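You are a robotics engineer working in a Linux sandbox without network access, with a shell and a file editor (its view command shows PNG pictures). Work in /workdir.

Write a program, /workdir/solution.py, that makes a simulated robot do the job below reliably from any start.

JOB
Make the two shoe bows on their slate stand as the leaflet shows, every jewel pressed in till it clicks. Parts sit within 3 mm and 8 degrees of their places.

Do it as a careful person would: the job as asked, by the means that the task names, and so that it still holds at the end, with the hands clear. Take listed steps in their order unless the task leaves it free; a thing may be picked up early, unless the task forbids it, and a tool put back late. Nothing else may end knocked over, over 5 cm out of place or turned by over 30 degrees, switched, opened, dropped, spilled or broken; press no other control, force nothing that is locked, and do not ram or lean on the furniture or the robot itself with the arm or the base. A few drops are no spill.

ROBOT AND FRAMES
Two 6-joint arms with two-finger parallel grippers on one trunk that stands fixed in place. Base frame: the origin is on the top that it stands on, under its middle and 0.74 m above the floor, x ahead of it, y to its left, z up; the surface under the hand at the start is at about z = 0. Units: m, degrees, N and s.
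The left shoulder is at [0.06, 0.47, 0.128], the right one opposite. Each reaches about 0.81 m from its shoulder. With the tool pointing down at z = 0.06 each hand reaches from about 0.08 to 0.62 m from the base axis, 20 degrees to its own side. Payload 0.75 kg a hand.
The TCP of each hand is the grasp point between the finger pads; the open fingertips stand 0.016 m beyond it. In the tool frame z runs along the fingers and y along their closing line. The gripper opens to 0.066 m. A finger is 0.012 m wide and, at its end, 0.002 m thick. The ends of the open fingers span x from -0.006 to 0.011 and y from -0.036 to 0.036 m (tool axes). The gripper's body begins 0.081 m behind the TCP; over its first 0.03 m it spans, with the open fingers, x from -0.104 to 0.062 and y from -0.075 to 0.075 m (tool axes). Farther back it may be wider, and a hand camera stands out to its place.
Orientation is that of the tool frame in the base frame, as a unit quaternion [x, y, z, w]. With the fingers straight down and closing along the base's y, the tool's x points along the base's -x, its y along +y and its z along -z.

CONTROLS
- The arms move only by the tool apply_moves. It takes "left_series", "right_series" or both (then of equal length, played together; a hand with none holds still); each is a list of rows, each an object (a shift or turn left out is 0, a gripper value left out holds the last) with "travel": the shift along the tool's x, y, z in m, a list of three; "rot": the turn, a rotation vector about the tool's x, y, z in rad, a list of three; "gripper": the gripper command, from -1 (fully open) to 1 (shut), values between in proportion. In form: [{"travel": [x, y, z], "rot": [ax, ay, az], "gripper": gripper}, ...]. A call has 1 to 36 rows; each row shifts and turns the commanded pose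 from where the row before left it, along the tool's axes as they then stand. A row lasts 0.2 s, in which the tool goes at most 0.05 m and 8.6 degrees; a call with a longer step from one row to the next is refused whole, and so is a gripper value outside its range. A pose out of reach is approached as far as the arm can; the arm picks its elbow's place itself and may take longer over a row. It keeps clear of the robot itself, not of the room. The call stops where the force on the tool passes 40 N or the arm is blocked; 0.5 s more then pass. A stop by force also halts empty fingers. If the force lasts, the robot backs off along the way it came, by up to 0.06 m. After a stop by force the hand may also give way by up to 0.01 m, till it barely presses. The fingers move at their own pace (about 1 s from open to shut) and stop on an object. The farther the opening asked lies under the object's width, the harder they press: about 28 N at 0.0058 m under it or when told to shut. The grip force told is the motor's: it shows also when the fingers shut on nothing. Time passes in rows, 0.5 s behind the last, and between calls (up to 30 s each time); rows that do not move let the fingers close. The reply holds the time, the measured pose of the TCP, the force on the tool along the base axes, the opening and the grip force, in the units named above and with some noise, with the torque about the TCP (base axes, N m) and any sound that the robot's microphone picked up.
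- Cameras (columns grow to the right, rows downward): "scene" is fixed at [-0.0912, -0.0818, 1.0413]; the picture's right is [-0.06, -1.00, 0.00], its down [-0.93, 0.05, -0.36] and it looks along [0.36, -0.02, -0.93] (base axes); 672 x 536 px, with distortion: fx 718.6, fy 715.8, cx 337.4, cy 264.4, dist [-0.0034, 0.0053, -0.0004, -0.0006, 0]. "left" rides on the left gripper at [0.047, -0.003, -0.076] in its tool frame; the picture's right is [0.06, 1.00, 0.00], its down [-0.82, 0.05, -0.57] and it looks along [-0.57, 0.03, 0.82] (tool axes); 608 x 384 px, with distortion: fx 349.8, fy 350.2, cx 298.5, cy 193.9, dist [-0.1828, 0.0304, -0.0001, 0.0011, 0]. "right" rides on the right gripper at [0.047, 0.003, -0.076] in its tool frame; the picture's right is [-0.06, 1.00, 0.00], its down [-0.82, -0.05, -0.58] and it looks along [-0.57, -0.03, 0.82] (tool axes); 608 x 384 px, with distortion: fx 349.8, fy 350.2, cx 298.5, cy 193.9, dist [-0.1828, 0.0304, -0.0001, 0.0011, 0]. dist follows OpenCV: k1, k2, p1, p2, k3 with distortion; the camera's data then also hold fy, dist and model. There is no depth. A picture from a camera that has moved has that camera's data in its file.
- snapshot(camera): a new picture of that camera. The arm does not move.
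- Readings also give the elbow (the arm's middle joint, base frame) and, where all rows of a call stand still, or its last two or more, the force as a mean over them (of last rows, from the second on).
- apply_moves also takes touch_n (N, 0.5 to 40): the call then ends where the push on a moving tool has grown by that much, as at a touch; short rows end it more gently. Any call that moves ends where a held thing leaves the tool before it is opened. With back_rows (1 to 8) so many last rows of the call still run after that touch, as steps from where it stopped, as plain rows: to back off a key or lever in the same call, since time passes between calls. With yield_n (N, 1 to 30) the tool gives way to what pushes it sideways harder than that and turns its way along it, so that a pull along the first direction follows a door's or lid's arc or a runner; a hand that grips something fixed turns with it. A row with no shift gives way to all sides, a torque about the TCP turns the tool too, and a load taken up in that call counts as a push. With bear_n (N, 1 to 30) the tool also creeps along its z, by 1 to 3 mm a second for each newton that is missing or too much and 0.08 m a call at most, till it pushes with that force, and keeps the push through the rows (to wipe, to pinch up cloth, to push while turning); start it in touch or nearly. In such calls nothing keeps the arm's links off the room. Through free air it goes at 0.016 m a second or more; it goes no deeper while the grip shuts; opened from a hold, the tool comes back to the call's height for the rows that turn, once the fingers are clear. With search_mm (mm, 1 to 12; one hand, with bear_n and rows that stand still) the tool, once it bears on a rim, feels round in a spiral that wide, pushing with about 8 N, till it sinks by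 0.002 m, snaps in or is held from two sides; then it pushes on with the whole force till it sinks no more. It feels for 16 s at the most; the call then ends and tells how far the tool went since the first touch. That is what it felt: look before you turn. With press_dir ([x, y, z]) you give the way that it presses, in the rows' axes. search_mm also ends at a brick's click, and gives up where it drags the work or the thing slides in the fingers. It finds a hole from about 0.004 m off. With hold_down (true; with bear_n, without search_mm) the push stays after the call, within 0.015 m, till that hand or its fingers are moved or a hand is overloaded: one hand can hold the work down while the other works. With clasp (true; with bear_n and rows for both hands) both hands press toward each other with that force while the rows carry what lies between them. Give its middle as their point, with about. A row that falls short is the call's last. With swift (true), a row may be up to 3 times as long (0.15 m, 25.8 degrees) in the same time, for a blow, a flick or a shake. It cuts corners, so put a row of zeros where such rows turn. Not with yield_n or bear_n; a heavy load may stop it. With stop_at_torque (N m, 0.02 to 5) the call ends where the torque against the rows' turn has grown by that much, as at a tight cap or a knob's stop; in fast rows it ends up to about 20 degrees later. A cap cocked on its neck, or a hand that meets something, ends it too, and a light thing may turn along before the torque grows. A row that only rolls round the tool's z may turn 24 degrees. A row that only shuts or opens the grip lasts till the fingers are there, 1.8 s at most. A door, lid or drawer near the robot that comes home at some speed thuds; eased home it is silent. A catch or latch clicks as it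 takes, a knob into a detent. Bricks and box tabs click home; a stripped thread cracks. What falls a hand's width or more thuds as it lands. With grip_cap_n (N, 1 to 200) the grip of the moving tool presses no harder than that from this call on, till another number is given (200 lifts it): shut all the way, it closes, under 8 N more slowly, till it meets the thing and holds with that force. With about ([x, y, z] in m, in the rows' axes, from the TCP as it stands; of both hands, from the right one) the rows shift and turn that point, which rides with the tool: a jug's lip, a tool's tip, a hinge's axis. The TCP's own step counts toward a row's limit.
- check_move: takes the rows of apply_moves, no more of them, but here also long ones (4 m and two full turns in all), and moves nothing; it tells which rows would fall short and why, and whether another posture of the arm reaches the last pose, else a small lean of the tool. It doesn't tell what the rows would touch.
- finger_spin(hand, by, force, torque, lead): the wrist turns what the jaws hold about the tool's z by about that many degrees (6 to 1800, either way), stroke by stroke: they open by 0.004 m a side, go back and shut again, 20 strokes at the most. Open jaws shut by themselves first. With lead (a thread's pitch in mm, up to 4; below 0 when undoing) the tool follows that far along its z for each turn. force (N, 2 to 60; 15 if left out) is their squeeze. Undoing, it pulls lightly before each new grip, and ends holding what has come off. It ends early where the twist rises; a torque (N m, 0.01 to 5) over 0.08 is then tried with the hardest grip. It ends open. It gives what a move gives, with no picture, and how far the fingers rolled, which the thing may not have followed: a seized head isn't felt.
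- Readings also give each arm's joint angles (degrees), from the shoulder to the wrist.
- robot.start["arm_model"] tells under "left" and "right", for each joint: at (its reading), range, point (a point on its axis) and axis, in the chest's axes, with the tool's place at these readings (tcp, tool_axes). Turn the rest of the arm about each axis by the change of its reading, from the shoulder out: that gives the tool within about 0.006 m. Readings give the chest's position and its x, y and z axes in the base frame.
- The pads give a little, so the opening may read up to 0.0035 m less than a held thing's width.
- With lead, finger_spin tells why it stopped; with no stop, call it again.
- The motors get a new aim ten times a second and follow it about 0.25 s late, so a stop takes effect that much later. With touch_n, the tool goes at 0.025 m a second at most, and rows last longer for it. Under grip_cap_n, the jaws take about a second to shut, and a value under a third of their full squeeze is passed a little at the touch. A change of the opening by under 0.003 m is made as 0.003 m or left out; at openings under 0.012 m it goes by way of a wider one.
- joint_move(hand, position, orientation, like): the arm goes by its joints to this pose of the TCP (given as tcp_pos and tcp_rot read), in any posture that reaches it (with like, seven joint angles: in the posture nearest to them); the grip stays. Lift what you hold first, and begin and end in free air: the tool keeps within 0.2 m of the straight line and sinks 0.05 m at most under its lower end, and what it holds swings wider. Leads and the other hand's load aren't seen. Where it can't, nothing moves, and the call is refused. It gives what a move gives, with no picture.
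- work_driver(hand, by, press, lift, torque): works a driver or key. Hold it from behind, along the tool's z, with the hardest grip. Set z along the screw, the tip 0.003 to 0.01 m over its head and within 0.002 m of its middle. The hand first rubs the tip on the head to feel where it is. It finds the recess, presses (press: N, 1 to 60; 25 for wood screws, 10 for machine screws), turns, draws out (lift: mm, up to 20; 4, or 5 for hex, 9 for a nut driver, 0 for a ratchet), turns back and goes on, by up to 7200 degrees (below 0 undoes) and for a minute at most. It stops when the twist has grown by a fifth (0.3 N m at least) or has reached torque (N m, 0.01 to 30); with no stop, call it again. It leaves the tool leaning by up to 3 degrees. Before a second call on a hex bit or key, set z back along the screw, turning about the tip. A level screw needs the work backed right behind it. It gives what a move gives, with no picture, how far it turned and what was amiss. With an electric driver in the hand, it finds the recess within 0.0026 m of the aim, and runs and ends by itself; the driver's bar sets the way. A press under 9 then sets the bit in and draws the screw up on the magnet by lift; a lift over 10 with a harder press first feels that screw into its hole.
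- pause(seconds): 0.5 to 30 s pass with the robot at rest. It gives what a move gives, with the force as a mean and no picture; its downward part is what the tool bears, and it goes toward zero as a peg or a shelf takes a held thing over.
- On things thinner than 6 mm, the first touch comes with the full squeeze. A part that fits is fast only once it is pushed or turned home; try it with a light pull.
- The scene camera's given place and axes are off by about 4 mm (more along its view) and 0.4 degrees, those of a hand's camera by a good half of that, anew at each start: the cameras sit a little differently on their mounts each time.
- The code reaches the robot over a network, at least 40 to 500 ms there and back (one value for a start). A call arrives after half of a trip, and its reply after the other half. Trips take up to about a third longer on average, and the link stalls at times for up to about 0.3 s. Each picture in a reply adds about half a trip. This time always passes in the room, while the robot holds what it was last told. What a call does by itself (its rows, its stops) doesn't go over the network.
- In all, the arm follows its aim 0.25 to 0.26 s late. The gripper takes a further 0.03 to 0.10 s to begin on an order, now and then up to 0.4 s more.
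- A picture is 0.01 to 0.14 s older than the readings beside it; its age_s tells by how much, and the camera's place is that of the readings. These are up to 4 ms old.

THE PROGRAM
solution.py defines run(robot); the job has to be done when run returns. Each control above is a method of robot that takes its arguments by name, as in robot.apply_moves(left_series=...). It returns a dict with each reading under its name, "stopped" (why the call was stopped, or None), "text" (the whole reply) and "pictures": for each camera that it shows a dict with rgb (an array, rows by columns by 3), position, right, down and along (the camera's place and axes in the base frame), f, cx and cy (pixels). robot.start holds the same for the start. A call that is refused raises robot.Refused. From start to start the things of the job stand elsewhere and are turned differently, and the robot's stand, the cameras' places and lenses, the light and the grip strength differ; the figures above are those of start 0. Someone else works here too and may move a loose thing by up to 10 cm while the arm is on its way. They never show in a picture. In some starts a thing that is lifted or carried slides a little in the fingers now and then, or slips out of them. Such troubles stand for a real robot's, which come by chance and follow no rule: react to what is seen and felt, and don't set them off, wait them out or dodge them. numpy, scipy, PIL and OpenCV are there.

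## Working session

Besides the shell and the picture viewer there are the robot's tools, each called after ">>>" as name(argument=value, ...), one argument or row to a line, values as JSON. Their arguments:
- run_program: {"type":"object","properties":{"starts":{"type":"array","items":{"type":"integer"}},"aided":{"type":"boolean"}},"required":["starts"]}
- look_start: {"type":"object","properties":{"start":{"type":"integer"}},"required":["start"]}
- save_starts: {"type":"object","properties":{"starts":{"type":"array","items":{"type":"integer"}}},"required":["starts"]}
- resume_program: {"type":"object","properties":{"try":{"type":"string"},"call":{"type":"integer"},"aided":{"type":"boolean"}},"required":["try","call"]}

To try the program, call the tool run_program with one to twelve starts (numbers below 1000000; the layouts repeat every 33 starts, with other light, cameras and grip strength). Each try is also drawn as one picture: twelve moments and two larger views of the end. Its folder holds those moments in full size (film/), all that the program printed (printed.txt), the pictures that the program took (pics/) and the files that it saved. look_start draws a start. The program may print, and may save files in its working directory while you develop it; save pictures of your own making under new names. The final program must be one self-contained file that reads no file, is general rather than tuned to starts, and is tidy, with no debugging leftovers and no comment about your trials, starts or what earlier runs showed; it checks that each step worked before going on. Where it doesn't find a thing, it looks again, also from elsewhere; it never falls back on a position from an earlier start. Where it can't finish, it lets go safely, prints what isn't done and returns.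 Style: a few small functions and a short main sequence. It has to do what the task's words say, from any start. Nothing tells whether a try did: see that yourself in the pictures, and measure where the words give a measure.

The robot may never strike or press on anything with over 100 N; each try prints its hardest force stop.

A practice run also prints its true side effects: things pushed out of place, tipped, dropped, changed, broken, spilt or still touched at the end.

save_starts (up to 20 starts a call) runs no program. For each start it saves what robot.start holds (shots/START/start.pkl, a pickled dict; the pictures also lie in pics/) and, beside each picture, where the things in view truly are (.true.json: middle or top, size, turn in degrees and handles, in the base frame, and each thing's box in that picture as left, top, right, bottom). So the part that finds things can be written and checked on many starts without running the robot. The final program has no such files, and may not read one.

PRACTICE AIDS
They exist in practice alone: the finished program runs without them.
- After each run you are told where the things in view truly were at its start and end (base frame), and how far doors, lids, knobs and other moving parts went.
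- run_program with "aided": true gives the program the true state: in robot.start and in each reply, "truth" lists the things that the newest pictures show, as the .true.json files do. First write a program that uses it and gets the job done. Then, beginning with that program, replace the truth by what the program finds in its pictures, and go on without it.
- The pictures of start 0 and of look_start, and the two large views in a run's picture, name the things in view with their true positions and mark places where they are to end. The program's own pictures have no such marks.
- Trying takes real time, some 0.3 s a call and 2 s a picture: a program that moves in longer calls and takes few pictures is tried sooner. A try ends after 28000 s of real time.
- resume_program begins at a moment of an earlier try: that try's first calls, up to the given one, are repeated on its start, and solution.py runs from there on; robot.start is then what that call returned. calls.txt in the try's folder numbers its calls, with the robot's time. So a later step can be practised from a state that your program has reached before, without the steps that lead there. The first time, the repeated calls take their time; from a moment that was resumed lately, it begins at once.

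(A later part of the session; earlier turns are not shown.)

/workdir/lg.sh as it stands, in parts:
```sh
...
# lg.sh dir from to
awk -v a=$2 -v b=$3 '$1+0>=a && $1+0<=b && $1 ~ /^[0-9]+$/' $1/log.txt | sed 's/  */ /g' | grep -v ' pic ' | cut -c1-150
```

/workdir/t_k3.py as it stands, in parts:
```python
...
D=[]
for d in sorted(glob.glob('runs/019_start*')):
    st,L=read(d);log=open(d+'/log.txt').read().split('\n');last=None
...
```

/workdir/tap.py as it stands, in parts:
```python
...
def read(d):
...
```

```bash
cd /workdir; cat src/k_plan.py src/l_work.py src/m_job.py src/z_main.py
```

```text
# ------------------------------------------------------- choosing how to grip

Move = namedtuple("Move", "arm start end grip width opening final")
PITCHES = np.array([hand(0, 0, 0, 0, pitch) for pitch in range(0, 360, 5)])
DEPTHS = np.array([5, 3.5, 2, 0.5, -1, -2]) * MM
REGRIP = 7


def grip_pose(kind, grip, pitch, depth):
    x, y, yaw = kind.grips[grip][:3]
    return shift(x * MM, y * MM, kind.waist) @ turn(Z, yaw) @ PITCHES[pitch] @ shift(z=DEPTHS[depth])


class Stance:
    """A pose of a part, and the cost of holding it there by each arm, grip, pitch and depth."""

    def __init__(self, arms, kind, pose, ground, lean_limit, clearance):
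        self.pose, self.onward = pose, 0
        self.cost = np.full((len(arms), len(kind.grips), len(PITCHES), len(DEPTHS)), np.inf)
        self.spin = np.zeros_like(self.cost)
        for spin, grip, pitch, lean in self.choices(kind, lean_limit):
            poses = (pose @ turn(Z, spin) @ grip_pose(kind, grip, pitch, depth) for depth in range(len(DEPTHS)))
            tips = next(poses)
            strains = np.array([arm.strain(tips) for arm in arms])
            if strains.min() == math.inf:
                continue
            widths = np.array(kind.grips[grip][3:]) * MM
            for depth, tips in enumerate(chain([tips], poses)):
                if all(ground.room(tips, width, 1) > clearance for width in widths):
                    crowded = ground.room(tips, widths[1], 3) < 0
                    cost = (strains[:, None] + (2 * lean / lean_limit) ** 2 + (tips[2, 1] / 0.15) ** 2
                            + 2 * crowded + (DEPTHS[0] - DEPTHS[depth:]) / (3 * MM))
                    entry = np.s_[:, grip, pitch, depth:]
                    self.spin[entry][cost < self.cost[entry]] = spin
                    self.cost[entry] = np.minimum(cost, self.cost[entry])
                    break
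        self.leave, self.slack = self.cost, np.zeros(self.cost.shape, int)

    def choices(self, kind, lean_limit):
        for spin, grip in product(kind.turns, range(len(kind.grips))):
            up = (self.pose @ turn(Z, spin + kind.grips[grip][2]))[2, :3]
            if abs(up[1]) < (0.14 if len(kind.turns) > 2 else 0.35):
                leans = np.degrees(np.arccos(np.clip(-PITCHES[:, :3, 2] @ up, -1, 1)))
                yield from ((spin, grip, pitch, leans[pitch]) for pitch in np.flatnonzero(leans <= lean_limit))

    def allow(self, degrees):
        """Let the part be set down this far off the pose, to drop into it by itself."""
        steps = np.arange(-(degrees // 5), degrees // 5 + 1)
        costs = np.array([np.roll(self.cost, -step, axis=2) + (step / 2) ** 2 for step in steps])
        self.leave, self.slack = costs.min(0), steps[costs.argmin(0)]


def clear_spots(arms, kind, ground):
    """Level, empty spots for setting a part down, those between the two arms first."""
    radius = length(kind.cloud[:, :2]).max() + 8 * MM if isinstance(kind, Plate) else 32 * MM
    disc = np.vstack([flat(circle(ring, 60)) for ring in np.linspace(0, radius / MM, 12)])
    spots = []
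    for x in (0.14, 0.11, -0.16, -0.125):
        row = np.array([(x, arms[0].foot[1, 3] + y, 0) for y in sorted(np.arange(-0.3, 0.31, 0.02), key=abs)])
        for spot in row:
            heights = ground.heights(spot + disc, 1)
            if np.ptp(heights) < MM and all(length(spot[:2] - other[:2]) > 0.1 for other in spots):
                spots.append(spot + Z * heights.max())
    return sorted(spots, key=lambda spot: abs(spot[1] - arms[0].foot[1, 3]))[:5]


def resting_poses(kind, lean, spots):
    spins = (0, 90) if lean == 90 and kind is KNOT else (0,)
    period = 360 if lean == 90 else 360 // len(kind.turns)
    for spot, yaw, spin in product(spots, range(0, period, 30), spins):
        attitude = turn(Z, yaw) @ turn(Y, lean) @ turn(Z, spin)
        middle = carry(attitude, kind.middle)
        yield shift(*spot - (middle[0], middle[1], lowest(kind, attitude))) @ attitude


def next_move(cell, part, goal):
    """The first move of the cheapest way to a goal: straight there, or by way of put-downs."""
    kind, arms, ground = part.kind, cell.arms, cell.ground(without=part)
    jewel = isinstance(kind, Jewel)
    start = Stance(arms, kind, part.pose, ground, 55, 2 * MM)
    final = Stance(arms, kind, goal, ground, 22 if jewel else 26, 2.3 * MM)
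    ends, spots = [final], clear_spots(arms, kind, ground)
    total = lambda end: (start.cost + end.leave).min() + end.onward
    best = [] if jewel and tilt(part.pose) > 1 else [final]
    for layer, (lean, slack) in enumerate([(0, 20), (90, 10), (180, 10)] if jewel else [(0, 0), (0, 0)], 1):
        if best and total(best[0]) < REGRIP * layer + 3:
            break
        onward = np.min([end.leave + end.onward for end in ends], axis=0)
        for pose in resting_poses(kind, lean, spots):
            ends.append(Stance(arms, kind, pose, ground, 55, 2 * MM))
            ends[-1].onward = REGRIP + (ends[-1].cost + onward).min()
            ends[-1].allow(slack)
            best = [min(best + ends[-1:], key=total)]
    if not best or total(best[0]) == math.inf:
        raise Trouble(f"no way is seen to bring the {kind.name} to its place")
    end = best[0]
    entry = arm, grip, pitch, depth = np.unravel_index((start.cost + end.leave).argmin(), start.cost.shape)
    let_go = arm, grip, (pitch + end.slack[entry]) % len(PITCHES), depth
    hold = grip_pose(kind, grip, pitch, depth)
    tips = end.pose @ turn(Z, end.spin[let_go]) @ grip_pose(kind, *let_go[1:])
    return Move(arms[arm], start.spin[entry], tips @ inverse(hold), hold,
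                *np.array(kind.grips[grip][3:]) * MM, end is final)
# ----------------------------------------------------- measuring at close range

def without(view, parts, margin=2 * MM):
    """A copy of a view in which these parts are hidden."""
    view = copy(view)
    for part in parts:
        part.hide(view, margin)
    return view


def follow(part, view, prior, pivot=None):
    """Bring a part's pose up to date with a view, and say whether it showed where it was thought."""
    kind = part.kind
    if isinstance(kind, Plate):
        fit = Fit(kind.outline, [view], part.pose, prior, (18, 10, 5, 3), pivot)
        pose, shown = fit.pose, fit.share > 0.45 and fit.matched > 15
    else:
        coarse, fine = ([Glimpse(view, part.middle, kind, blur * MM)] for blur in (0.7, 0.3))
        pose = best_shift(kind, coarse, part.pose, lattice(5 * MM, MM), -1)[1]
        score, pose = polish(kind, fine, pose, [] if kind.round else [Z], False, -1)
        shown = score > 0.6
    if shown:
        part.pose = pose
    return shown


def follow_crown(part, view):
    """Measure by its crown where between the fingers an upright jewel sits."""
    slides = np.array(list(product(np.arange(-4.5, 4.6, 0.15), np.arange(-1, 1.1, 0.2), [0])))
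    axes = level(view.tips)
    glimpse, shifts = Glimpse(view, part.middle, part.kind, 0.3 * MM), slides @ axes[:3, :3].T * MM
    scores = glimpse.score(part.kind, part.pose, shifts, 9.9 * MM) / max(0.5, glimpse.shown)
    scores -= slides ** 2 @ (0.015, 0.3, 0)
    part.pose = shift(*shifts[scores.argmax()]) @ part.pose
    return scores.max() > 0.5


def follow_load(arm, view):
    """Measure how the part sits in the fingers."""
    part = arm.load
    if isinstance(part.kind, Plate):
        part.pose = view.tips @ arm.held
        shown = follow(part, view, trust((3, 0.7, 1.5), (1, 5, 2), view.tips), view.tips[:3, 3])
    else:
        part.pose = view.tips @ shift(y=-arm.held[1, 3]) @ arm.held
        shown = follow_crown(part, view)
    if not shown:
        raise Trouble(f"the {part.kind.name} does not show in the fingers")
    arm.held = inverse(view.tips) @ part.pose


def follow_slate(cell, view, spot):
    """Measure the slate near a spot on it."""
    view = without(view, cell.parts)
    fit = Fit(slate_outline, [view], level(cell.slate, 0), trust((1.5, 1.5, 0.8), (0.3, 0.3, 0.7)),
              (10, 5, 3), carry(cell.slate, spot))
    cell.slate = fit.pose if fit.share > 0.45 else cell.slate
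    return fit.share > 0.45 or fit.sought < 15


def follow_bow(cell, bow, view, spot):
    """Measure a bow on its post, most exactly at a spot on it, and take its jewels along."""
    view = without(view, [part for part in cell.parts if isinstance(part.kind, Jewel)])
    bow.pose = level(bow.pose, BOW_FOOT * MM)
    shown = follow(bow, view, trust((2, 2, 0.8), (0.5, 0.5, 4)))
    pixel, bow.pose = view.project(carry(bow.pose, spot)), level(bow.pose, BOW_FOOT * MM)
    bow.pose[:3, 3] += view.cast(pixel, BOW_FOOT * MM + spot[2]) - carry(bow.pose, spot)
    for part in cell.parts:
        if part.place and cell.part_at(part.place.carrier) is bow:
            part.pose = cell.goal(part.place)
    return shown


def follow_post(cell, bow, view):
    """Measure where in a bow's hole the post stands, and say whether it shows there."""
    points, tangents = along(flat(oblong(4, 6), POST_TOP - 1 - BOW_FOOT), MM)
    outline = lambda eye, view: [(bow.kind.tone, points, tangents, np.cross(Z, tangents))]
    shown = follow_bow(cell, bow, view, points.mean(0))
    fit = Fit(outline, [view], bow.pose, trust((1.5, 1.5, 0.01), (0.01, 0.01, 3)), (8, 5, 3))
    bow.post = carry(inverse(bow.pose), fit.pose[:3, 3])
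    return shown and fit.share > 0.5


def follow_place(cell, place, view):
    """Measure the bow or the slate on which a place lies."""
    bow = cell.part_at(place.carrier)
    if not (follow_bow(cell, bow, view, place.offset + Z * place.entry) if bow
            else follow_slate(cell, view, place.spot)):
        raise Trouble(f"the place of the {place.kind.name} does not show where it was")


# ---------------------------------------------------------- picking and placing

SAG = 1.2 * MM  # by which the hand sinks while the fingers shut
PROBES = [(0, 0), (0, 0), (1.2, 0), (-1.2, 0), (0, 1.2), (0, -1.2)]


def approach(cell, arm, tips, width=None):
    """Carry the hand over to a pose and come down on it."""
    arm.swoop(tips, *cell.way(arm, raised(tips, 32 * MM), cell.ground(without=arm.load)), width=width)


def lower(arm, tips, height, within):
    """Line up this far over a pose and sink onto it."""
    arm.settle(raised(tips, height), within)
    arm.descend(arm.here[2, 3] - tips[2, 3])


def let_go(arm, opening):
    arm.grip(opening)
    arm.load = None
    arm.lift(35 * MM)


def pick(cell, part, move):
    arm = move.arm
    cell.use(arm)
    part.pose = part.pose @ turn(Z, move.start)
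    tips = part.pose @ move.grip
    approach(cell, arm, raised(tips, np.clip(0.012 - cell.ground().room(tips, Arm.OPEN, 3), 0.025, 0.05)), Arm.OPEN)
    view = without(arm.picture(), [other for other in cell.parts if other is not part], MM)
    if not follow(part, view, trust((3, 3, 1), (1.5, 1.5, 3)), part.middle):
        raise Trouble(f"the {part.kind.name} is no longer where it was seen")
    arm.grip(move.opening)
    lower(arm, raised(part.pose @ move.grip, SAG), 14 * MM, MM)
    arm.grip(0)
    if not -3.5 * MM < arm.width - move.width < (4.5 if isinstance(part.kind, Plate) else 1.5) * MM:
        let_go(arm, move.opening)
        raise Trouble(f"the fingers did not close squarely on the {part.kind.name}")
    slip = difference(inverse(part.pose @ move.grip) @ arm.here, np.eye(4)) * (1, 0, 1, 0, 1, 0)
    arm.load, arm.held = part, inverse(move.grip @ nudge(np.eye(4), slip))
    arm.lift(15 * MM)


def set_down(cell, arm, pose, opening):
    """Rest the load at a pose, or let it drop into the nearest way of lying, and look at it."""
    part, ground = arm.load, cell.ground(without=arm.load)
    part.pose = raised(pose, -ground.above(carry(pose, part.kind.cloud), 0))
    tips = part.pose @ inverse(arm.held)
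    approach(cell, arm, raised(tips, 8 * MM))
    lower(arm, tips, 8 * MM, 2 * MM)
    let_go(arm, opening)
    if isinstance(part.kind, Jewel):
        spot = part.middle
        score, found = find_jewel([part.kind], cell.close_ups(spot), spot, ground, True)
        if score < 0.7:
            raise Trouble(f"the {part.kind.name} did not stay where it was set down")
        part.pose = found.pose


def look_at_work(cell, arm, place):
    """Measure the load and its place in one picture."""
    view = arm.picture()
    follow_load(arm, view)
    follow_place(cell, place, view)
    return view


def align(cell, arm, place, stand, within):
    """Hold the load at a pose in its place's frame, by what the camera shows of both."""
    for _ in range(3):
        arm.settle(cell.goal(place) @ stand @ inverse(arm.held), within)
        look_at_work(cell, arm, place)
        miss = difference(arm.load.pose, cell.goal(place) @ stand)
        if length(miss[:2]) < 1.4 * within and length(miss[3:]) < 2 * DEG:
            return


def entered(cell, arm, place):
    """How far the load's foot is below the top of its post or ring."""
    return cell.goal(place)[2, 3] + place.entry - (arm.here @ arm.held)[2, 3]


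def thread(cell, arm, place):
    """Lower a tail or bow over its post, and say whether it has gone on."""
    arm.descend(5 * MM - entered(cell, arm, place))
    look_at_work(cell, arm, place)
    if entered(cell, arm, place) < 2.2 * MM:
        return False
    arm.descend(place.entry - entered(cell, arm, place))
    return True


def rest_on_top(cell, arm, place):
    """Learn from a jewel's resting on its post or ring how high it sits in the fingers."""
    eye, crown = (arm.here @ arm.mount)[:3, 3], carry(arm.here @ arm.held, 13 * MM * Z)
    slide = (eye - crown) / (eye - crown)[2] * entered(cell, arm, place)
    arm.held = inverse(arm.here) @ shift(*slide) @ arm.here @ arm.held


def feel_height(cell, arm, place, stand):
    """Touch the top of the post or ring with the jewel, a little to one side."""
    tips = cell.goal(place) @ stand @ inverse(arm.held)
    arm.settle(shift(*level(tips)[:3, 1] * 4.5 * MM) @ tips, 1.2 * MM)
    arm.touch(-entered(cell, arm, place) - MM)
    rest_on_top(cell, arm, place)
    look_at_work(cell, arm, place)


def snap_in(cell, arm, place):
    """Lower a jewel into its place and press on it, and say whether it has gone in."""
    inside = lambda: entered(cell, arm, place) > 1.1 * MM
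    arm.touch(MM - entered(cell, arm, place))
    if not inside():
        if entered(cell, arm, place) < 0:
            rest_on_top(cell, arm, place)
        look_at_work(cell, arm, place)
        if length(difference(arm.load.pose, cell.goal(place))[:2]) < MM:
            arm.press(12, 1.5 * MM)
    if not inside():
        return False
    if not arm.snaps:
        arm.press(24, place.entry - entered(cell, arm, place) + 2 * MM)
    return True


def press_from_above(arm, part):
    """Press a jewel home with the tips of the shut fingers."""
    tips = arm.here
    tips[:3, 3] = carry(part.pose, 16 * MM * Z)
    arm.grip(0)
    arm.settle(raised(tips, 5 * MM + 6 * MM * abs(tips[2, 0])), 0.8 * MM)
    arm.touch(3 * MM)
    arm.press(32, 4 * MM)
    let_go(arm, 0)


def seat(cell, arm, place, move):
    """Put the load in its place, pressed in if it is a jewel, and check that it sits there."""
    part, plate = arm.load, isinstance(place.kind, Plate)
    stand = shift(z=place.entry + 4 * MM) @ turn(Z, heading((inverse(cell.goal(place)) @ move.end)[:, 0]))
    approach(cell, arm, cell.goal(place) @ raised(stand, 12 * MM) @ inverse(arm.held))
    align(cell, arm, place, raised(stand, 12 * MM), 3 * MM)
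    arm.snaps = 0
    if not plate:
        feel_height(cell, arm, place, stand)
    for x, y in PROBES:
        align(cell, arm, place, shift(x * MM, y * MM) @ stand, 0.6 * MM)
        if (thread if plate else snap_in)(cell, arm, place):
            break
        arm.lift(8 * MM)
    else:
        raise Trouble(f"the {part.kind.name} does not go in")
    let_go(arm, move.opening)
    arm.grip(Arm.OPEN)
    part.pose = cell.goal(place)
    if not (plate_sits if plate else jewel_sits)(cell, arm, part, place):
        raise Trouble(f"the {part.kind.name} does not sit in its place")
    part.place = place


def plate_sits(cell, arm, part, place):
    view = arm.picture()
    shown = follow(part, view, trust(2, (3, 3, 4)))
    miss = difference(part.pose, cell.goal(place))
    return (shown and length(miss[:3]) < 4 * MM and length(miss[3:5]) < 4 * DEG
            and (part.kind is TAIL or follow_post(cell, part, view)))


def jewel_sits(cell, arm, part, place):
    """Whether a jewel has clicked home, if need be under a second push."""
    if not arm.snaps:
        view = arm.picture()
        follow_place(cell, place, view)
        if follow(part, view, None) and length(difference(part.pose, cell.goal(place))[:2]) < 2 * MM:
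            press_from_above(arm, part)
    return arm.snaps > 0


def bring(cell, part, place):
    """Take a part to its place, setting it down on the way as often as a new grip is needed."""
    for _ in range(6):
        move = next_move(cell, part, cell.goal(place))
        pick(cell, part, move)
        if move.final:
            return seat(cell, move.arm, place, move)
        set_down(cell, move.arm, move.end, move.opening)
    raise Trouble(f"the {part.kind.name} does not come to lie as it should")
# -------------------------------------------------------------------- the job

def next_pair(cell, step):
    """The part and place to deal with next in a step, pairing them from right to left."""
    pairs = []
    for kind in KINDS:
        loose = sorted((part for part in cell.parts if part.kind is kind and not part.place),
                       key=lambda part: part.middle[1])
        pairs += zip(loose, [place for place in step if place.kind is kind and not cell.part_at(place)])
    if not pairs:
        raise Trouble(f"a {next(place for place in step if not cell.part_at(place)).kind.name} is not to be seen")
    side = cell.active.sign
    return min(pairs, key=lambda pair: (tilt(pair[0].pose) > 25, -side * pair[0].middle[1]))


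def free_hand(cell):
    """Set down whatever the working hand holds, and lift the hand clear."""
    arm = cell.active
    if arm.load and arm.width > 8 * MM:
        arm.lift(30 * MM)
        part, ground = arm.load, cell.ground(without=arm.load)
        for spot, yaw in product(clear_spots(cell.arms, part.kind, ground), (0, 45, -45, 90, -90)):
            pose = turn(Z, yaw) @ arm.here @ arm.held
            pose = shift(*spot - carry(pose, part.kind.middle)) @ pose
            if arm.strain(pose @ inverse(arm.held)) < 6:
                return set_down(cell, arm, pose, Arm.OPEN)
    let_go(arm, max(arm.width, 0.03))


def recover(cell, count):
    """After a mishap: empty the hand, and look the whole table over from new angles."""
    try:
        free_hand(cell)
    except Trouble:
        let_go(cell.active, max(cell.active.width, 0.03))
    arms = sorted(cell.arms, key=lambda arm: arm is not cell.active)
    cell.take_stock([view for arm in arms for view in cell.tour(arm, (20, -20, 0)[count % 3])])


def do_step(cell, step, mishaps):
    while not all(map(cell.part_at, step)):
        try:
            bring(cell, *next_pair(cell, step))
        except Trouble as trouble:
            mishaps.append(trouble)
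            if len(mishaps) > 12:
                raise
            recover(cell, len(mishaps))


def bow_angle(cell, bow):
    """Look how many degrees a bow stands askew on its post."""
    spot = bow.middle
    for view in cell.look(cell.nearer_arm(spot), spot, 0.09, 0, -10):
        if follow_slate(cell, view, bow.place.spot) and follow_bow(cell, bow, view, bow.kind.middle):
            return heading((inverse(cell.goal(bow.place)) @ bow.pose)[:, 0])
    raise Trouble(f"the {bow.kind.name} does not show on its post")


def straighten(cell, bow):
    """Turn a bow square, by shutting the fingers round the spot where an outer jewel belongs."""
    outer = [part for part in cell.parts if part.kind is YELLOW and part.place.carrier is bow.place]
    jewel = max(outer, key=lambda part: abs(part.place.spot[1]))
    move = next_move(cell, jewel, jewel.pose)
    arm, tips = move.arm, move.end @ move.grip
    cell.use(arm)
    approach(cell, arm, raised(tips, 25 * MM), Arm.OPEN)
    view = arm.picture()
    follow_slate(cell, view, jewel.place.spot)
    follow_place(cell, jewel.place, view)
    square = cell.goal(bow.place)
    square[:3, 3] = bow.pose[:3, 3]
    tips[:2, 3] += (carry(square, jewel.place.offset) - move.end[:3, 3])[:2]
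    arm.grip(move.opening + 4 * MM)
    lower(arm, raised(tips, SAG + MM), 14 * MM, 0.6 * MM)
    arm.grip(0)
    let_go(arm, move.opening)


def square_up(cell, bow):
    for _ in range(3):
        if abs(bow_angle(cell, bow)) < 1.6:
            return
        straighten(cell, bow)


def finish(cell):
    """Empty the hands and take them clear of the work."""
    with suppress(Trouble):
        if cell.active.load or cell.active.here[2, 3] < 0.08:
            free_hand(cell)
    with suppress(Trouble):
        cell.rest(cell.active)


def run(robot):
    cell, steps, mishaps = Cell(robot), leaflet_steps(), []
    try:
        cell.take_stock(cell.calibrate())
        for step in steps:
            do_step(cell, step, mishaps)
        for bow in map(cell.part_at, steps[1]):
            square_up(cell, bow)
        print("Both bows stand on the slate, and every jewel has clicked home.")
    except Trouble as trouble:
        left = [place.kind.name for step in steps for place in step if not cell.part_at(place)]
        print(f"Stopped, since {trouble}. Not done: {', '.join(left) or 'setting the bows square'}.")
    finish(cell)
```

```bash
cd /workdir; cat lg.sh tap.py rp.py smp.py sv.py lib.py; grep BIAS runs/019_*/log.txt | sed 's/runs\/019_//; s/\/log.txt//' | cut -c1-150
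```

```text
#!/bin/bash
# lg.sh dir from to
awk -v a=$2 -v b=$3 '$1+0>=a && $1+0<=b && $1 ~ /^[0-9]+$/' $1/log.txt | sed 's/  */ /g' | grep -v ' pic ' | cut -c1-150
"""Development only: record calls for offline replay."""
import pickle,glob,os,copy
import numpy as np
def strip(r):
    r=dict(r)
    if r.get('pictures'): r['pictures']={c:{k:v for k,v in p.items() if k!='rgb'} for c,p in r['pictures'].items()}
    return r
class Tap:
    def __init__(s,robot):
        s._r=robot;s.start=robot.start;s.Refused=robot.Refused;s.f=open('tap.pkl','wb');s.n=0;s.truth={};s.last=None
        pickle.dump(robot.start,s.f);s.f.flush();s.last=robot.start.get('truth')
    def __getattr__(s,name):
        fn=getattr(s._r,name)
        def call(**kw):
            try: r=fn(**kw)
            except s.Refused as e:
                pickle.dump((name,kw,str(e)),s.f);s.f.flush();raise
            s.n+=1;pickle.dump((name,kw,strip(r)),s.f);s.f.flush()
            if r.get('truth'): s.last=r['truth']
            return r
        return call
def read(d):
    import cv2
    f=open(d+'/tap.pkl','rb');st=pickle.load(f);L=[]
    while True:
        try: L.append(pickle.load(f))
        except Exception: break
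    fs=sorted([f for f in glob.glob(d+'/pics/*.png') if not os.path.basename(f).startswith('000_')],key=lambda f:int(os.path.basename(f).split('_')[0]))
    k=0
    for name,kw,r in L:
        if isinstance(r,dict) and r.get('pictures'):
            for c,p in r['pictures'].items():
                if k<len(fs): p['file']=fs[k];k+=1
    return st,L
def withrgb(p):
    import cv2
    return dict(p,rgb=cv2.imread(p['file'])[...,::-1].copy())
class End(BaseException): pass
class Replay:
    class Refused(Exception): pass
    def __init__(s,d): s.start,s.L=read(d);s.n=0;s.last=s.start.get('truth');s.file=None
    def __getattr__(s,name):
        def call(**kw):
            if s.n>=len(s.L): raise End('log over')
            n,k,r=s.L[s.n]
            if n!=name or (name=='snapshot' and k!=kw) or (name=='apply_moves' and set(k)!=set(kw)): raise End(f'call {s.n}: {name} {list(kw)} but log has {n} {list(k)}')
            s.n+=1
            if isinstance(r,str): raise s.Refused(r)
            if r.get('truth'): s.last=r['truth']
            if r.get('pictures'):
                s.file=list(r['pictures'].values())[0]['file'];r=dict(r,pictures={c:withrgb(p) for c,p in r['pictures'].items()})
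            return r
        return call
import sys,os,shutil
d=os.path.abspath(sys.argv[1]);os.makedirs(d+'/replay',exist_ok=True);os.chdir(d+'/replay');sys.path.insert(0,'/workdir')
import tap
ns={};exec(open(d+'/solution.py').read(),ns)
try: ns['run'](tap.Replay(d))
except tap.End as e: print('end',e)
from lib import *
from vis import draw
from mont import mont
WORD={TAIL:'tail',RED:'glitter',BLUE:'glitter',KNOT:'knot',GREEN:'round',YELLOW:'round'}
def view_of(d,r):
    fs=sorted([f for f in glob.glob(d+'/pics/*.png') if not os.path.basename(f).startswith('000_')],key=lambda f:int(os.path.basename(f).split('_')[0]))
    v=View(dict(r['meta'],rgb=cv2.imread(fs[r['pic']-1])[...,::-1].copy()),r['width']);v.pose,v.tips,v.tint=r['pose'],r['tips'],r['tint']
    v.free=np.unpackbits(r['free'])[:760*460].reshape(460,760);return v
def samples(d,keep=lambda s:True):
    f=open(d+'/samples.pkl','rb');o=None
    while True:
        try: s=pickle.load(f)
        except Exception: return
        s['kind']=KINDS[s['kind']];s['d']=d
        if keep(s): s['v']=view_of(d,s['view']);yield s
def true_of(s,spot):
    if s['o'] is None: return None
    T=[t for t in s['truth'] or [] if WORD[s['kind']] in t['name']]
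    if not T: return None
    t=min(T,key=lambda t:length(t['centre']-s['o']-spot));return dict(t,centre=t['centre']-s['o'])
def centre(kind,pose): return carry(pose,np.array([0,-.0235,.0046]) if kind is TAIL else Z*(.006 if isinstance(kind,Plate) else .008))
"""sv.py dir n1 n2 ... : draw the follow samples at these call numbers"""
from smp import *
d=sys.argv[1];N=list(map(int,sys.argv[2:]));ims=[];labs=[]
for s in samples(d,lambda s:s['n'] in N and s['tag'] in('follow','crown') and (not os.environ.get('TAG') or s['tag']==os.environ['TAG'])):
    k=s['kind'];v=s['v'];p=Part(k,s['guess']);r=follow(p,v,*s['args']) if s['tag']=='follow' else follow_crown(p,v)
    half=70 if isinstance(k,Jewel) else 210
    v.rgb=np.uint8(255*(v.rgb/255.)**.7*(.6+.4*(v.free[...,None]>0)))
    ims.append(draw(v,k,p.pose,half=half,z=210/half));labs.append('%d %s %s'%(s['n'],k.name,r))
mont(ims,4,.85,'v/m.png',labs)
import glob,pickle,os,sys,time,json
for _f in sorted(glob.glob('/workdir/src/[a-z]_*.py')): exec(compile(open(_f).read(),_f,'exec'))
np.set_printoptions(suppress=True,precision=2,linewidth=200)
U=np.r_[[MM]*3,[DEG]*3]
def start_of(s): return pickle.load(open(f'/workdir/shots/{s}/start.pkl','rb'))
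start10:348   BIAS knot jewel [-0.94 -0.43 -0.13] T[ 18 -83  48] y90 t1 T[ 18 -83  37] y-90 t0 slate [0. 0.] y-90
start10:415   BIAS knot jewel [-1.27 -0.44 -0.1 ] T[18 83 48] y-90 t0 T[18 84 37] y90 t0 slate [0. 0.] y-90
start10:443   BIAS green jewel [-0.07  0.36  0.36] T[ 17 110  48] y-145 t0 T[17 84 37] y91 t0 slate [0. 0.] y-90
start10:472   BIAS green jewel [-0.97 -0.15 -0.17] T[18 57 48] y75 t0 T[18 83 37] y91 t0 slate [0. 0.] y-90
start10:500   BIAS green jewel [-1.12  0.18 -0.24] T[  18 -109   48] y-59 t0 T[ 18 -83  37] y-90 t0 slate [0. 0.] y-90
start10:532   BIAS green jewel [-0.31 -0.93 -0.26] T[ 19 -57  48] y-170 t0 T[ 18 -83  37] y-92 t0 slate [0. 0.] y-90
start10:566   BIAS yellow jewel [-1.6  -0.03 -0.37] T[  18 -133   48] y-116 t1 T[ 18 -83  37] y-90 t1 slate [0. 0.] y-90
start10:600   BIAS yellow jewel [-1.22  0.24 -0.28] T[ 18 -33  48] y18 t0 T[ 18 -83  37] y-90 t0 slate [0. 0.] y-90
start10:636   BIAS yellow jewel [-1.82  0.08 -0.04] T[17 34 48] y-178 t0 T[18 84 37] y89 t0 slate [0. 0.] y-90
start10:665   BIAS yellow jewel [-0.99 -0.55  0.41] T[ 17 134  48] y-17 t1 T[17 84 37] y90 t0 slate [0. 0.] y-90
start13:180   BIAS knot jewel [-1.55 -0.41 -0.13] T[ 17 -84  48] y90 t0 T[ 17 -84  37] y90 t0 slate [-1. -1.] y-90
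start13:215   BIAS knot jewel [-1.77 -0.05 -0.19] T[17 82 48] y-90 t1 T[18 81 37] y89 t0 slate [-1. -1.] y-90
start13:241   BIAS green jewel [-0.65  0.06 -0.22] T[  17 -111   48] y-149 t1 T[ 17 -85  37] y90 t0 slate [-1. -1.] y-90
start13:272   BIAS green jewel [-0.46 -1.26 -0.22] T[ 19 -59  48] y-8 t0 T[ 18 -85  37] y88 t0 slate [-1. -1.] y-90
start13:298   BIAS green jewel [-0.92  0.15 -0.15] T[18 55 48] y-19 t1 T[18 81 37] y90 t0 slate [-1. -1.] y-90
start13:328   BIAS green jewel [-0.75 -0.86 -0.25] T[ 18 107  48] y-173 t0 T[18 81 37] y89 t0 slate [-1. -1.] y-90
start13:360   BIAS yellow jewel [-1.58 -0.09 -0.43] T[  18 -135   48] y144 t0 T[ 17 -85  37] y91 t0 slate [-1. -1.] y-90
start13:391   BIAS yellow jewel [ 0.18 -0.06 -0.03] T[ 17 -35  48] y17 t0 T[ 17 -85  37] y90 t0 slate [ 0. -1.] y-90
start13:421   BIAS yellow jewel [-0.75 -0.29  0.2 ] T[18 31 48] y-71 t0 T[18 81 37] y90 t0 slate [ 0. -1.] y-90
start13:458   BIAS yellow jewel [-0.3   0.24 -0.23] T[ 19 131  48] y158 t0 T[18 81 37] y89 t0 slate [ 0. -1.] y-90
start2:165   BIAS knot jewel [-1.44  0.   -0.02] T[ 18 -83  48] y90 t0 T[ 18 -83  37] y90 t0 slate [0. 0.] y-90
start2:195   BIAS knot jewel [-1.04 -0.74  0.09] T[18 83 48] y89 t0 T[18 84 37] y-90 t0 slate [0. 0.] y-90
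start2:222   BIAS green jewel [ 0.42 -0.21  0.05] T[  19 -109   48] y-146 t0 T[ 18 -83  37] y90 t0 slate [0. 0.] y-90
start2:250   BIAS green jewel [-0.64 -0.94  0.18] T[ 19 -57  48] y-12 t0 T[ 19 -83  37] y89 t0 slate [0. 0.] y-90
start2:280   BIAS green jewel [-0.39 -0.09  0.41] T[18 56 48] y72 t0 T[18 82 37] y-90 t0 slate [0. 0.] y-90
start2:311   BIAS green jewel [-0.62 -1.    0.43] T[ 18 108  48] y36 t1 T[18 82 37] y-90 t0 slate [0. 0.] y-90
start2:343   BIAS yellow jewel [-1.21  0.12  0.15] T[  18 -134   48] y-18 t1 T[ 19 -84  37] y89 t1 slate [0. 0.] y-90
start2:372   BIAS yellow jewel [0.01 0.09 0.16] T[ 20 -33  48] y106 t0 T[ 19 -83  37] y89 t0 slate [0. 0.] y-90
start2:405   BIAS yellow jewel [0.11 0.04 0.15] T[17 32 48] y89 t1 T[18 82 37] y-90 t1 slate [0. 0.] y-90
start2:436   BIAS yellow jewel [-0.61 -0.1   0.14] T[ 17 132  48] y91 t0 T[18 82 37] y-90 t0 slate [0. 0.] y-90
start3:194   BIAS knot jewel [-0.95 -0.56  0.15] T[18 83 48] y91 t0 T[18 83 37] y90 t0 slate [0. 0.] y-90
start3:241   BIAS knot jewel [-0.85 -0.45  0.18] T[ 18 -83  48] y91 t0 T[ 19 -83  37] y90 t0 slate [0. 0.] y-90
start3:270   BIAS green jewel [-1.07  0.16  0.02] T[  18 -110   48] y-58 t1 T[ 18 -84  37] y90 t0 slate [0. 0.] y-90
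start3:339   BIAS green jewel [-0.79  0.04  0.24] T[18 56 48] y-75 t0 T[18 82 37] y90 t0 slate [0. 0.] y-90
start3:371   BIAS green jewel [-0.89  0.08 -0.35] T[ 17 110  48] y-151 t0 T[17 83 37] y91 t0 slate [0. 0.] y-90
start3:403   BIAS yellow jewel [0.68 0.21 0.3 ] T[ 17 133  48] y-110 t0 T[17 83 37] y90 t0 slate [0. 0.] y-90
start3:434   BIAS yellow jewel [-0.87  0.16  0.2 ] T[  21 -133   48] y19 t1 T[ 18 -83  37] y93 t0 slate [0. 0.] y-90
start3:464   BIAS yellow jewel [-0.6  -0.25  0.03] T[ 16 -34  48] y29 t1 T[ 18 -83  37] y92 t0 slate [0. 0.] y-90
start3:534   BIAS yellow jewel [-1.16 -0.31 -0.02] T[18 32 48] y39 t0 T[18 82 37] y90 t0 slate [0. 0.] y-90
start4:171   BIAS knot jewel [-1.01  0.25  0.14] T[ 18 -83  48] y90 t0 T[ 18 -83  37] y-90 t0 slate [0. 0.] y-90
start4:209   BIAS knot jewel [-0.73 -0.55  0.04] T[18 83 48] y91 t0 T[19 84 37] y-90 t0 slate [0. 0.] y-90
start4:237   BIAS green jewel [-0.89 -0.11 -0.34] T[ 18 110  48] y101 t0 T[18 84 37] y-90 t0 slate [0. 0.] y-90
start4:268   BIAS green jewel [-0.59 -0.25  0.  ] T[18 56 48] y13 t1 T[18 82 37] y-90 t0 slate [0. 0.] y-90
start4:294   BIAS green jewel [-0.2  -0.13  0.45] T[  18 -110   48] y-84 t1 T[ 18 -84  37] y-90 t0 slate [0. 0.] y-90
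start4:359   BIAS green jewel [-0.19 -0.33  0.02] T[ 19 -57  48] y127 t0 T[ 19 -83  37] y-91 t0 slate [0. 0.] y-90
start4:388   BIAS yellow jewel [-1.17  0.16  0.07] T[  19 -134   48] y167 t0 T[ 19 -84  37] y-90 t0 slate [0. 0.] y-90
start4:418   BIAS yellow jewel [ 0.3  -0.02  0.27] T[ 19 -34  48] y-62 t0 T[ 18 -84  37] y-90 t0 slate [0. 0.] y-90
start4:451   BIAS yellow jewel [-0.68 -0.28  0.07] T[19 32 48] y75 t1 T[18 82 37] y-90 t0 slate [0. 0.] y-90
start4:482   BIAS yellow jewel [-0.73  0.14 -0.19] T[ 13 133  48] y177 t0 T[18 83 37] y-84 t0 slate [0. 0.] y-90
start5:170   BIAS knot jewel [-1.39 -0.01 -0.3 ] T[ 18 -83  48] y90 t0 T[ 18 -83  37] y90 t0 slate [0. 0.] y-90
start5:210   BIAS knot jewel [-1.58  0.24  0.02] T[18 83 48] y-90 t1 T[18 82 37] y-90 t0 slate [0. 0.] y-90
start5:237   BIAS green jewel [-1.33  0.3  -0.05] T[  18 -110   48] y50 t1 T[ 18 -84  37] y90 t0 slate [0. 0.] y-90
start5:266   BIAS green jewel [-0.5  -0.67 -0.26] T[ 19 -58  48] y-99 t1 T[ 19 -84  37] y90 t0 slate [0. 0.] y-90
start5:297   BIAS green jewel [-0.52 -0.23 -0.53] T[19 56 48] y-103 t1 T[18 82 37] y-88 t0 slate [0. 0.] y-90
start5:326   BIAS green jewel [ 0.38 -0.92  0.01] T[ 17 108  48] y-75 t0 T[18 82 37] y-88 t0 slate [0. 0.] y-90
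start5:354   BIAS yellow jewel [-1.34  0.14 -0.01] T[  19 -134   48] y66 t1 T[ 19 -84  37] y91 t0 slate [0. 0.] y-90
start5:380   BIAS yellow jewel [-0.41  0.26 -0.33] T[ 19 -34  48] y90 t0 T[ 19 -84  37] y89 t0 slate [0. 0.] y-90
start5:416   BIAS yellow jewel [-0.96 -0.05 -0.13] T[20 32 48] y-133 t1 T[18 82 37] y-88 t1 slate [0. 0.] y-90
start5:449   BIAS yellow jewel [-0.41  0.21  0.14] T[ 16 133  48] y174 t1 T[18 83 37] y-87 t1 slate [0. 0.] y-90
```

```bash
cd /workdir; cat t_k3.py; for s in 0 1 10 3 4; do echo == $s; grep -E "TROUBLE|CRASH|END|TOPPRESS|ANGLE|SLATE|stage|False" runs/019_start$s/log.txt | cut -c1-170 | sed 's/  */ /g'; done
```

```text
from lib import *
from tap import *
import re
from scipy.optimize import least_squares
D=[]
for d in sorted(glob.glob('runs/019_start*')):
    st,L=read(d);log=open(d+'/log.txt').read().split('\n');last=None
    for l in log:
        if 'touch: moved' in l: last=int(l.split()[0])
        m=re.match(r' *(\d+) +press',l)
        if m and last and int(m[1])-last>=3 and 'snaps' in l and all(x[0]=='apply_moves' for x in L[last:int(m[1])]):
            a,b=last,int(m[1])-2;side=[k for k in L[a][1] if 'series' in k][0][:-7]
            lk=Linkage(st['arm_model'][side],st['chest position']);p0=read_pose(L[a-1][2],side);aim=p0
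            for n,k,r in L[a:b]:
                for row in k[side+'_series']: aim=aim@nudge(np.eye(4),np.r_[row['travel'],row['rot']])
            p1=read_pose(L[b-1][2],side);q=lk.angles(p0);dq=(lk.angles(aim)-lk.angles(p1))*DEG
            J=np.array([difference(lk.pose(q+e*.01),lk.pose(q))*100/DEG for e in np.eye(6)]).T
            w=lambda r:np.r_[r[side+'_ft_force'],r[side+'_wrist_torque']]
            D.append((d[-2:],side,q,J,dq,w(L[b-1][2])-w(L[a-1][2]),np.array(L[b-1][2][side+'_ft_force'])));last=None
if __name__=='__main__':
    T=np.array([-J.T@W for *_,J,dq,W,F in D]);Q=np.array([x[4] for x in D])
    print(len(D),'K',(T*Q).sum(0)/(Q*Q).sum(0),'rms dq',np.sqrt((Q*Q).mean(0))/DEG)
    for s in sorted(set((x[0],x[1]) for x in D)):
        m=np.array([(x[0],x[1])==s for x in D]);print(s,m.sum(),((T*Q)[m].sum(0)/(Q*Q)[m].sum(0))[[1,2,4]])
    for x in sorted(D,key=lambda x:x[2][2])[::3]: print(x[0],x[1][0],x[2].round(),'dW',x[5][:3],'F',x[6])
== 0
 42 SLATE [0.1 0.0 0.0 y-0.0 t0.0]
 93 TROUBLE the right arm stopped in row 5 (right hand): the held thing left the tool; the commanded pose is now the measured one
132 SLATE [0.2 -0.2 0.0 y-0.0 t0.0]
132 MOVE blue bow [147.1 279.2 9.8 y38.4 t0.2] left stage [-160.0 68.9 0.0 y0.0 t0.0] lean 0 -> 0 grip [0. 0. 2.5] 0.9s
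165 TROUBLE no way is seen to bring the red bow to its place
204 SLATE [0.1 0.1 0.0 y-0.0 t0.0]
204 TROUBLE no way is seen to bring the red bow to its place
243 SLATE [0.1 0.0 0.0 y0.0 t0.0]
243 TROUBLE a red bow is not to be seen
282 SLATE [0.0 -0.2 0.0 y-0.0 t0.0]
282 TROUBLE no way is seen to bring the red bow to its place
283 CRASH Traceback (most recent call last):
283 END real 639s cpu 33s
== 1
 42 SLATE [0.0 -0.0 0.0 y-0.0 t0.0]
 42 TROUBLE no way is seen to bring the tail to its place
 81 SLATE [-0.1 -0.0 0.0 y-0.0 t0.0]
173 thread False entered 0.3
230 TROUBLE the left arm fell short
233 TROUBLE the left arm stopped in row 9 (left hand): the force on the tool passed its limit at 47 N (the readings are from after the stop); the commanded pose is now th
272 SLATE [-0.3 0.4 0.0 y0.0 t0.0]
299 TROUBLE the left arm stopped in row 3 (left hand): the held thing left the tool; the commanded pose is now the measured one
338 SLATE [114.4 110.9 0.0 y2.5 t0.0]
360 TROUBLE no way is seen to bring the knot jewel to its place
399 SLATE [113.9 110.8 0.0 y2.5 t0.0]
405 TROUBLE no way is seen to bring the knot jewel to its place
408 CRASH Traceback (most recent call last):
408 END real 1327s cpu 133s
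== 10
 42 SLATE [-0.1 -0.0 0.0 y-0.0 t0.0]
 59 TROUBLE the right arm stopped in row 4 (right hand): the held thing left the tool; the commanded pose is now the measured one
 98 SLATE [-0.0 -0.4 0.0 y-0.0 t0.0]
105 TROUBLE no way is seen to bring the tail to its place
144 SLATE [-0.1 -0.2 0.0 y0.0 t0.0]
195 thread False entered 1.7
210 MOVE blue bow [87.8 370.2 10.0 y100.9 t1.2] left stage [-160.0 149.8 0.0 y30.0 t0.0] lean 1 -> 0 grip [0. 0. 4.] 0.9s
231 TROUBLE the right arm stopped in row 5 (right hand): the held thing left the tool; the commanded pose is now the measured one
270 SLATE [-0.1 0.1 0.0 y0.0 t0.0]
351 MOVE knot jewel [219.0 13.8 17.9 y91.3 t120.3] right stage [136.5 203.7 24.5 y-30.0 t95.0] lean 15 -> 40 grip [0. 3.54 9.04] 5.2s
370 MOVE knot jewel [136.6 200.6 24.0 y146.0 t90.0] left stage [140.5 210.6 10.1 y-30.0 t10.0] lean 50 -> 30 grip [-0. -0.32 5.12] 4.1s
671 ANGLE blue bow -0.4 T[ 18 -83 37] y-90 t0
673 ANGLE red bow -0.4 T[17 84 37] y90 t0
674 END real 1819s cpu 115s
== 3
 42 SLATE [-0.0 -0.0 0.0 y-0.0 t0.0]
111 MOVE blue bow [127.8 361.0 10.1 y156.9 t1.6] left stage [-160.0 155.3 0.0 y0.0 t0.0] lean 2 -> 0 grip [0. 0. 4.] 0.9s
197 MOVE knot jewel [208.4 -111.7 7.1 y93.0 t29.9] right stage [-159.8 -4.3 0.0 y-30.0 t5.0] lean 1 -> 25 grip [0. 0.5 6.37] 1.6s
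313 TOPPRESS 1
467 MOVE yellow jewel [216.1 2.0 14.6 y154.0 t139.6] right stage [140.0 188.4 20.3 y-90.0 t100.0] lean 11 -> 50 grip [-1. 0. 3.77] 3.1s
486 MOVE yellow jewel [141.5 185.9 19.4 y177.5 t90.0] left stage [140.0 -3.8 10.1 y-90.0 t10.0] lean 40 -> 40 grip [-0.77 0. 6.14] 2.3s
539 ANGLE blue bow 2.1 T[ 18 -83 37] y92 t0
551 ANGLE blue bow 0.6 T[ 18 -84 37] y91 t0
553 ANGLE red bow -0.3 T[18 82 37] y90 t0
554 END real 1518s cpu 50s
== 4
 42 SLATE [0.1 -0.0 0.0 y-0.0 t0.0]
 94 MOVE blue bow [71.0 358.0 10.4 y124.9 t0.9] left stage [-160.0 134.3 0.0 y-60.0 t0.0] lean 1 -> 0 grip [0. 0. 2.5] 0.9s
297 MOVE green jewel [215.0 -116.9 6.9 y-108.9 t90.0] right stage [140.0 67.4 17.4 y-90.0 t95.0] lean 30 -> 25 grip [-0.87 0. 5. ] 4.0s
315 MOVE green jewel [140.1 67.5 16.9 y-4.9 t90.0] left stage [139.5 -24.8 10.1 y-60.0 t10.0] lean 40 -> 40 grip [-0.77 0. 6.14] 2.9s
487 ANGLE blue bow -0.6 T[ 18 -84 37] y-90 t0
490 ANGLE red bow 5.9 T[18 83 37] y-84 t0
500 ANGLE red bow 2.8 T[19 83 37] y-87 t0
510 ANGLE red bow 2.3 T[18 83 37] y-88 t0
524 END real 1509s cpu 37s
```

```bash
cd /workdir; ./lg.sh runs/019_start0 80 96; echo; ./lg.sh runs/019_start10 36 60
```

```text
 80 grip 36.0 -> 35.8 [ -14.91 -102.45 24.32] F [-0.5 -0.2 0.4]
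 81 lift: moved [-0.17 0.04 33.73]
 82 grip 66.0 -> 65.9 [ -14.96 -102.05 59.29] F [-0.3 0.4 -2. ]
 83 follow tail True sh0.74/86 d [ 0.6 0.31 -0.09 0.06 1.52 -0.15] [18.1 -82.2 21.9 y-90.2 t1.5] T[ -5 -83 27] y-90 t0
 83 DONE tail T[ -5 -83 27] y-90 t0 slate [0. 0.] y-90
 83 MOVE red bow [116.8 -373.3 10.0 y77.6 t1.3] right final [17.5 83.5 31.0 y90.0 t0.0] lean 1 -> 0 grip [0. 0. 4.] 0.1s
 84 swoop [-1.17 2.34 -3.37 1.03 0.27 -0.38] el104
 85 follow red bow True sh0.85/179 d [ 0.09 0.43 0.46 0.01 -1.45 -0.02] [116.9 -372.8 10.4 y77.6 t0.1] T[ 117 -373 16] y-102 t0
 86 grip 46.0 -> 46.1 [ 115.22 -371.02 34.34] F [2.2 0. 0.5]
 87 swoop [ 0.39 -0.45 -0.35 -0.09 0.34 0.18] el105
 88 sink 13.7 [ 117.96 -373.32 17.25] F [1. 0. 2.4]
 89 sink 1.6 [ 117.85 -373.12 15.13] F [0.7 0.1 1.1]
 90 grip 0.0 -> 25.9 [ 117.23 -373.46 13.62] F [ 2.5 -0.6 3.8]
 91 lift: moved [-1.24 0.62 15.22]
 91 picked; tips in part [-0.53 0. 3.2 ]
 92 swoop [ 2.39 -0.23 3.68 -0.08 -0.87 -0.47] el45
 93 TROUBLE the right arm stopped in row 5 (right hand): the held thing left the tool; the commanded pose is now the measured one
 94 grip 30.0 -> 30.1 [ 9.19 83.39 76.34] F [1.6 2.1 0.7]
 95 lift: moved [-0.48 -0.64 35.4 ]

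 42 learn failed
 42 SLATE [-0.1 -0.0 0.0 y-0.0 t0.0]
 42 tipped? [216. 16. 12.] 1.39 knot jewel [218.5 13.6 18.7 y93.0 t121.0] T[226 14 14] y-90 t121
 49 tipped? [224.5 14. 15.13] 1.48 knot jewel [219.1 13.8 17.7 y91.3 t120.3] T[226 14 14] y-90 t121
 49 STOCK 15s missing [] 
 49 MOVE tail [-9.1 -242.0 10.1 y-178.6 t0.4] right final [17.4 -83.0 22.0 y-90.0 t0.0] lean 0 -> 0 grip [-19.7 -32.7 2.5] 0.1s
 50 swoop [ 0.09 2.82 3.86 0.81 -0.22 -0.08] el115
 51 follow tail True sh0.95/91 d [ 0.18 -0.71 1.51 -2.28 -0.47 -0.28] [-8.9 -242.7 11.6 y-178.9 t2.1] T[ -9 -218 15] y-179 t0
 52 grip 36.0 -> 36.0 [ 9.93 -206.25 41.05] F [-0.2 0.8 1.8]
 53 swoop [-0.26 -1.21 0.09 -0.04 -0.01 -0.07] el116
 54 sink 14.1 [ 10.72 -209.59 14.53] F [1.1 0.2 2. ]
 55 grip 0.0 -> 22.0 [ 10.65 -209.65 14.02] F [0.5 1. 5.1]
 56 lift: moved [-1.17 0.38 16.61]
 56 picked; tips in part [-19.72 -32.75 3.58]
 57 swoop [-0.05 0.41 0.63 -0.27 -0.22 -0.29] el93
 58 follow tail True sh0.87/67 d [-0.63 0.03 0.63 -0.4 -0.16 -0.89] [16.7 -82.8 63.1 y-91.1 t0.8] T[ -7 -82 66] y-91 t2
 58 place [17.4 -83.2 22.1 y-90.0 t0.0] sh1.00/25 MISS [-0.72 0.35 40.99]
 59 TROUBLE the right arm stopped in row 4 (right hand): the held thing left the tool; the commanded pose is now the measured one
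 60 grip 30.0 -> 30.0 [-23.76 -59.41 69.19] F [-0.3 -0.6 -0.5]
```

```bash
cd /workdir; ls runs/019_start0 runs/019_start0/film; grep -A14 "STOCK" runs/019_start0/log.txt | grep -E "STOCK|red bow"; python3 - <<'P'
from tap import *
import numpy as np
st,L=read('runs/019_start0')
for i in (84,110,131,282):
  for j in range(i,0,-1):
    r=L[j][2]
    T=[t for t in (r.get('truth') or []) if 'glitter' in t['name']] if isinstance(r,dict) else []
    if T: print(j,[(t['name'],t['centre'],t['yaw'],t['tilt']) for t in T]);break
P
```

```text
runs/019_start0:
calls.txt
film
film.png
log.txt
pics
printed.txt
samples.pkl
solution.py
state_132.pkl
state_165.pkl
state_204.pkl
state_243.pkl
state_282.pkl
state_42.pkl
state_62.pkl
state_83.pkl
tap.pkl

runs/019_start0/film:
00_0s.png
01_25s.png
02_48s.png
03_72s.png
04_95s.png
05_122s.png
06_153s.png
07_193s.png
08_247s.png
09_310s.png
10_390s.png
11_463s.png
 42 STOCK 4s missing [] 
      red bow [116.8 -373.3 10.0 y77.6 t1.3] 
132 STOCK 3s missing [] 
      red bow [-7.6 80.9 33.1 y91.8 t1.2] 
204 STOCK 3s missing [] 
      red bow [-7.2 81.1 33.3 y91.3 t1.7] 
204 TROUBLE no way is seen to bring the red bow to its place
243 STOCK 4s missing ['red bow'] 
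243 TROUBLE a red bow is not to be seen
282 STOCK 2s missing [] 
      red bow [-7.5 81.3 33.3 y92.2 t2.9] 
282 TROUBLE no way is seen to bring the red bow to its place
84 [('glitter bow', [0.4, -0.453, 0.016], -102.0, 0), ('glitter bow', [0.43, 0.199, 0.016], 38.0, 0)]
110 [('glitter bow', [0.277, 0.0, 0.037], -89.0, 0), ('glitter bow', [0.43, 0.199, 0.016], 38.0, 0)]
131 [('glitter bow', [0.277, 0.0, 0.037], -89.0, 0), ('glitter bow', [0.43, 0.199, 0.016], 38.0, 0)]
282 [('glitter bow', [0.277, 0.0, 0.037], -89.0, 0), ('glitter bow', [0.301, -0.163, 0.037], 90.0, 0)]
```

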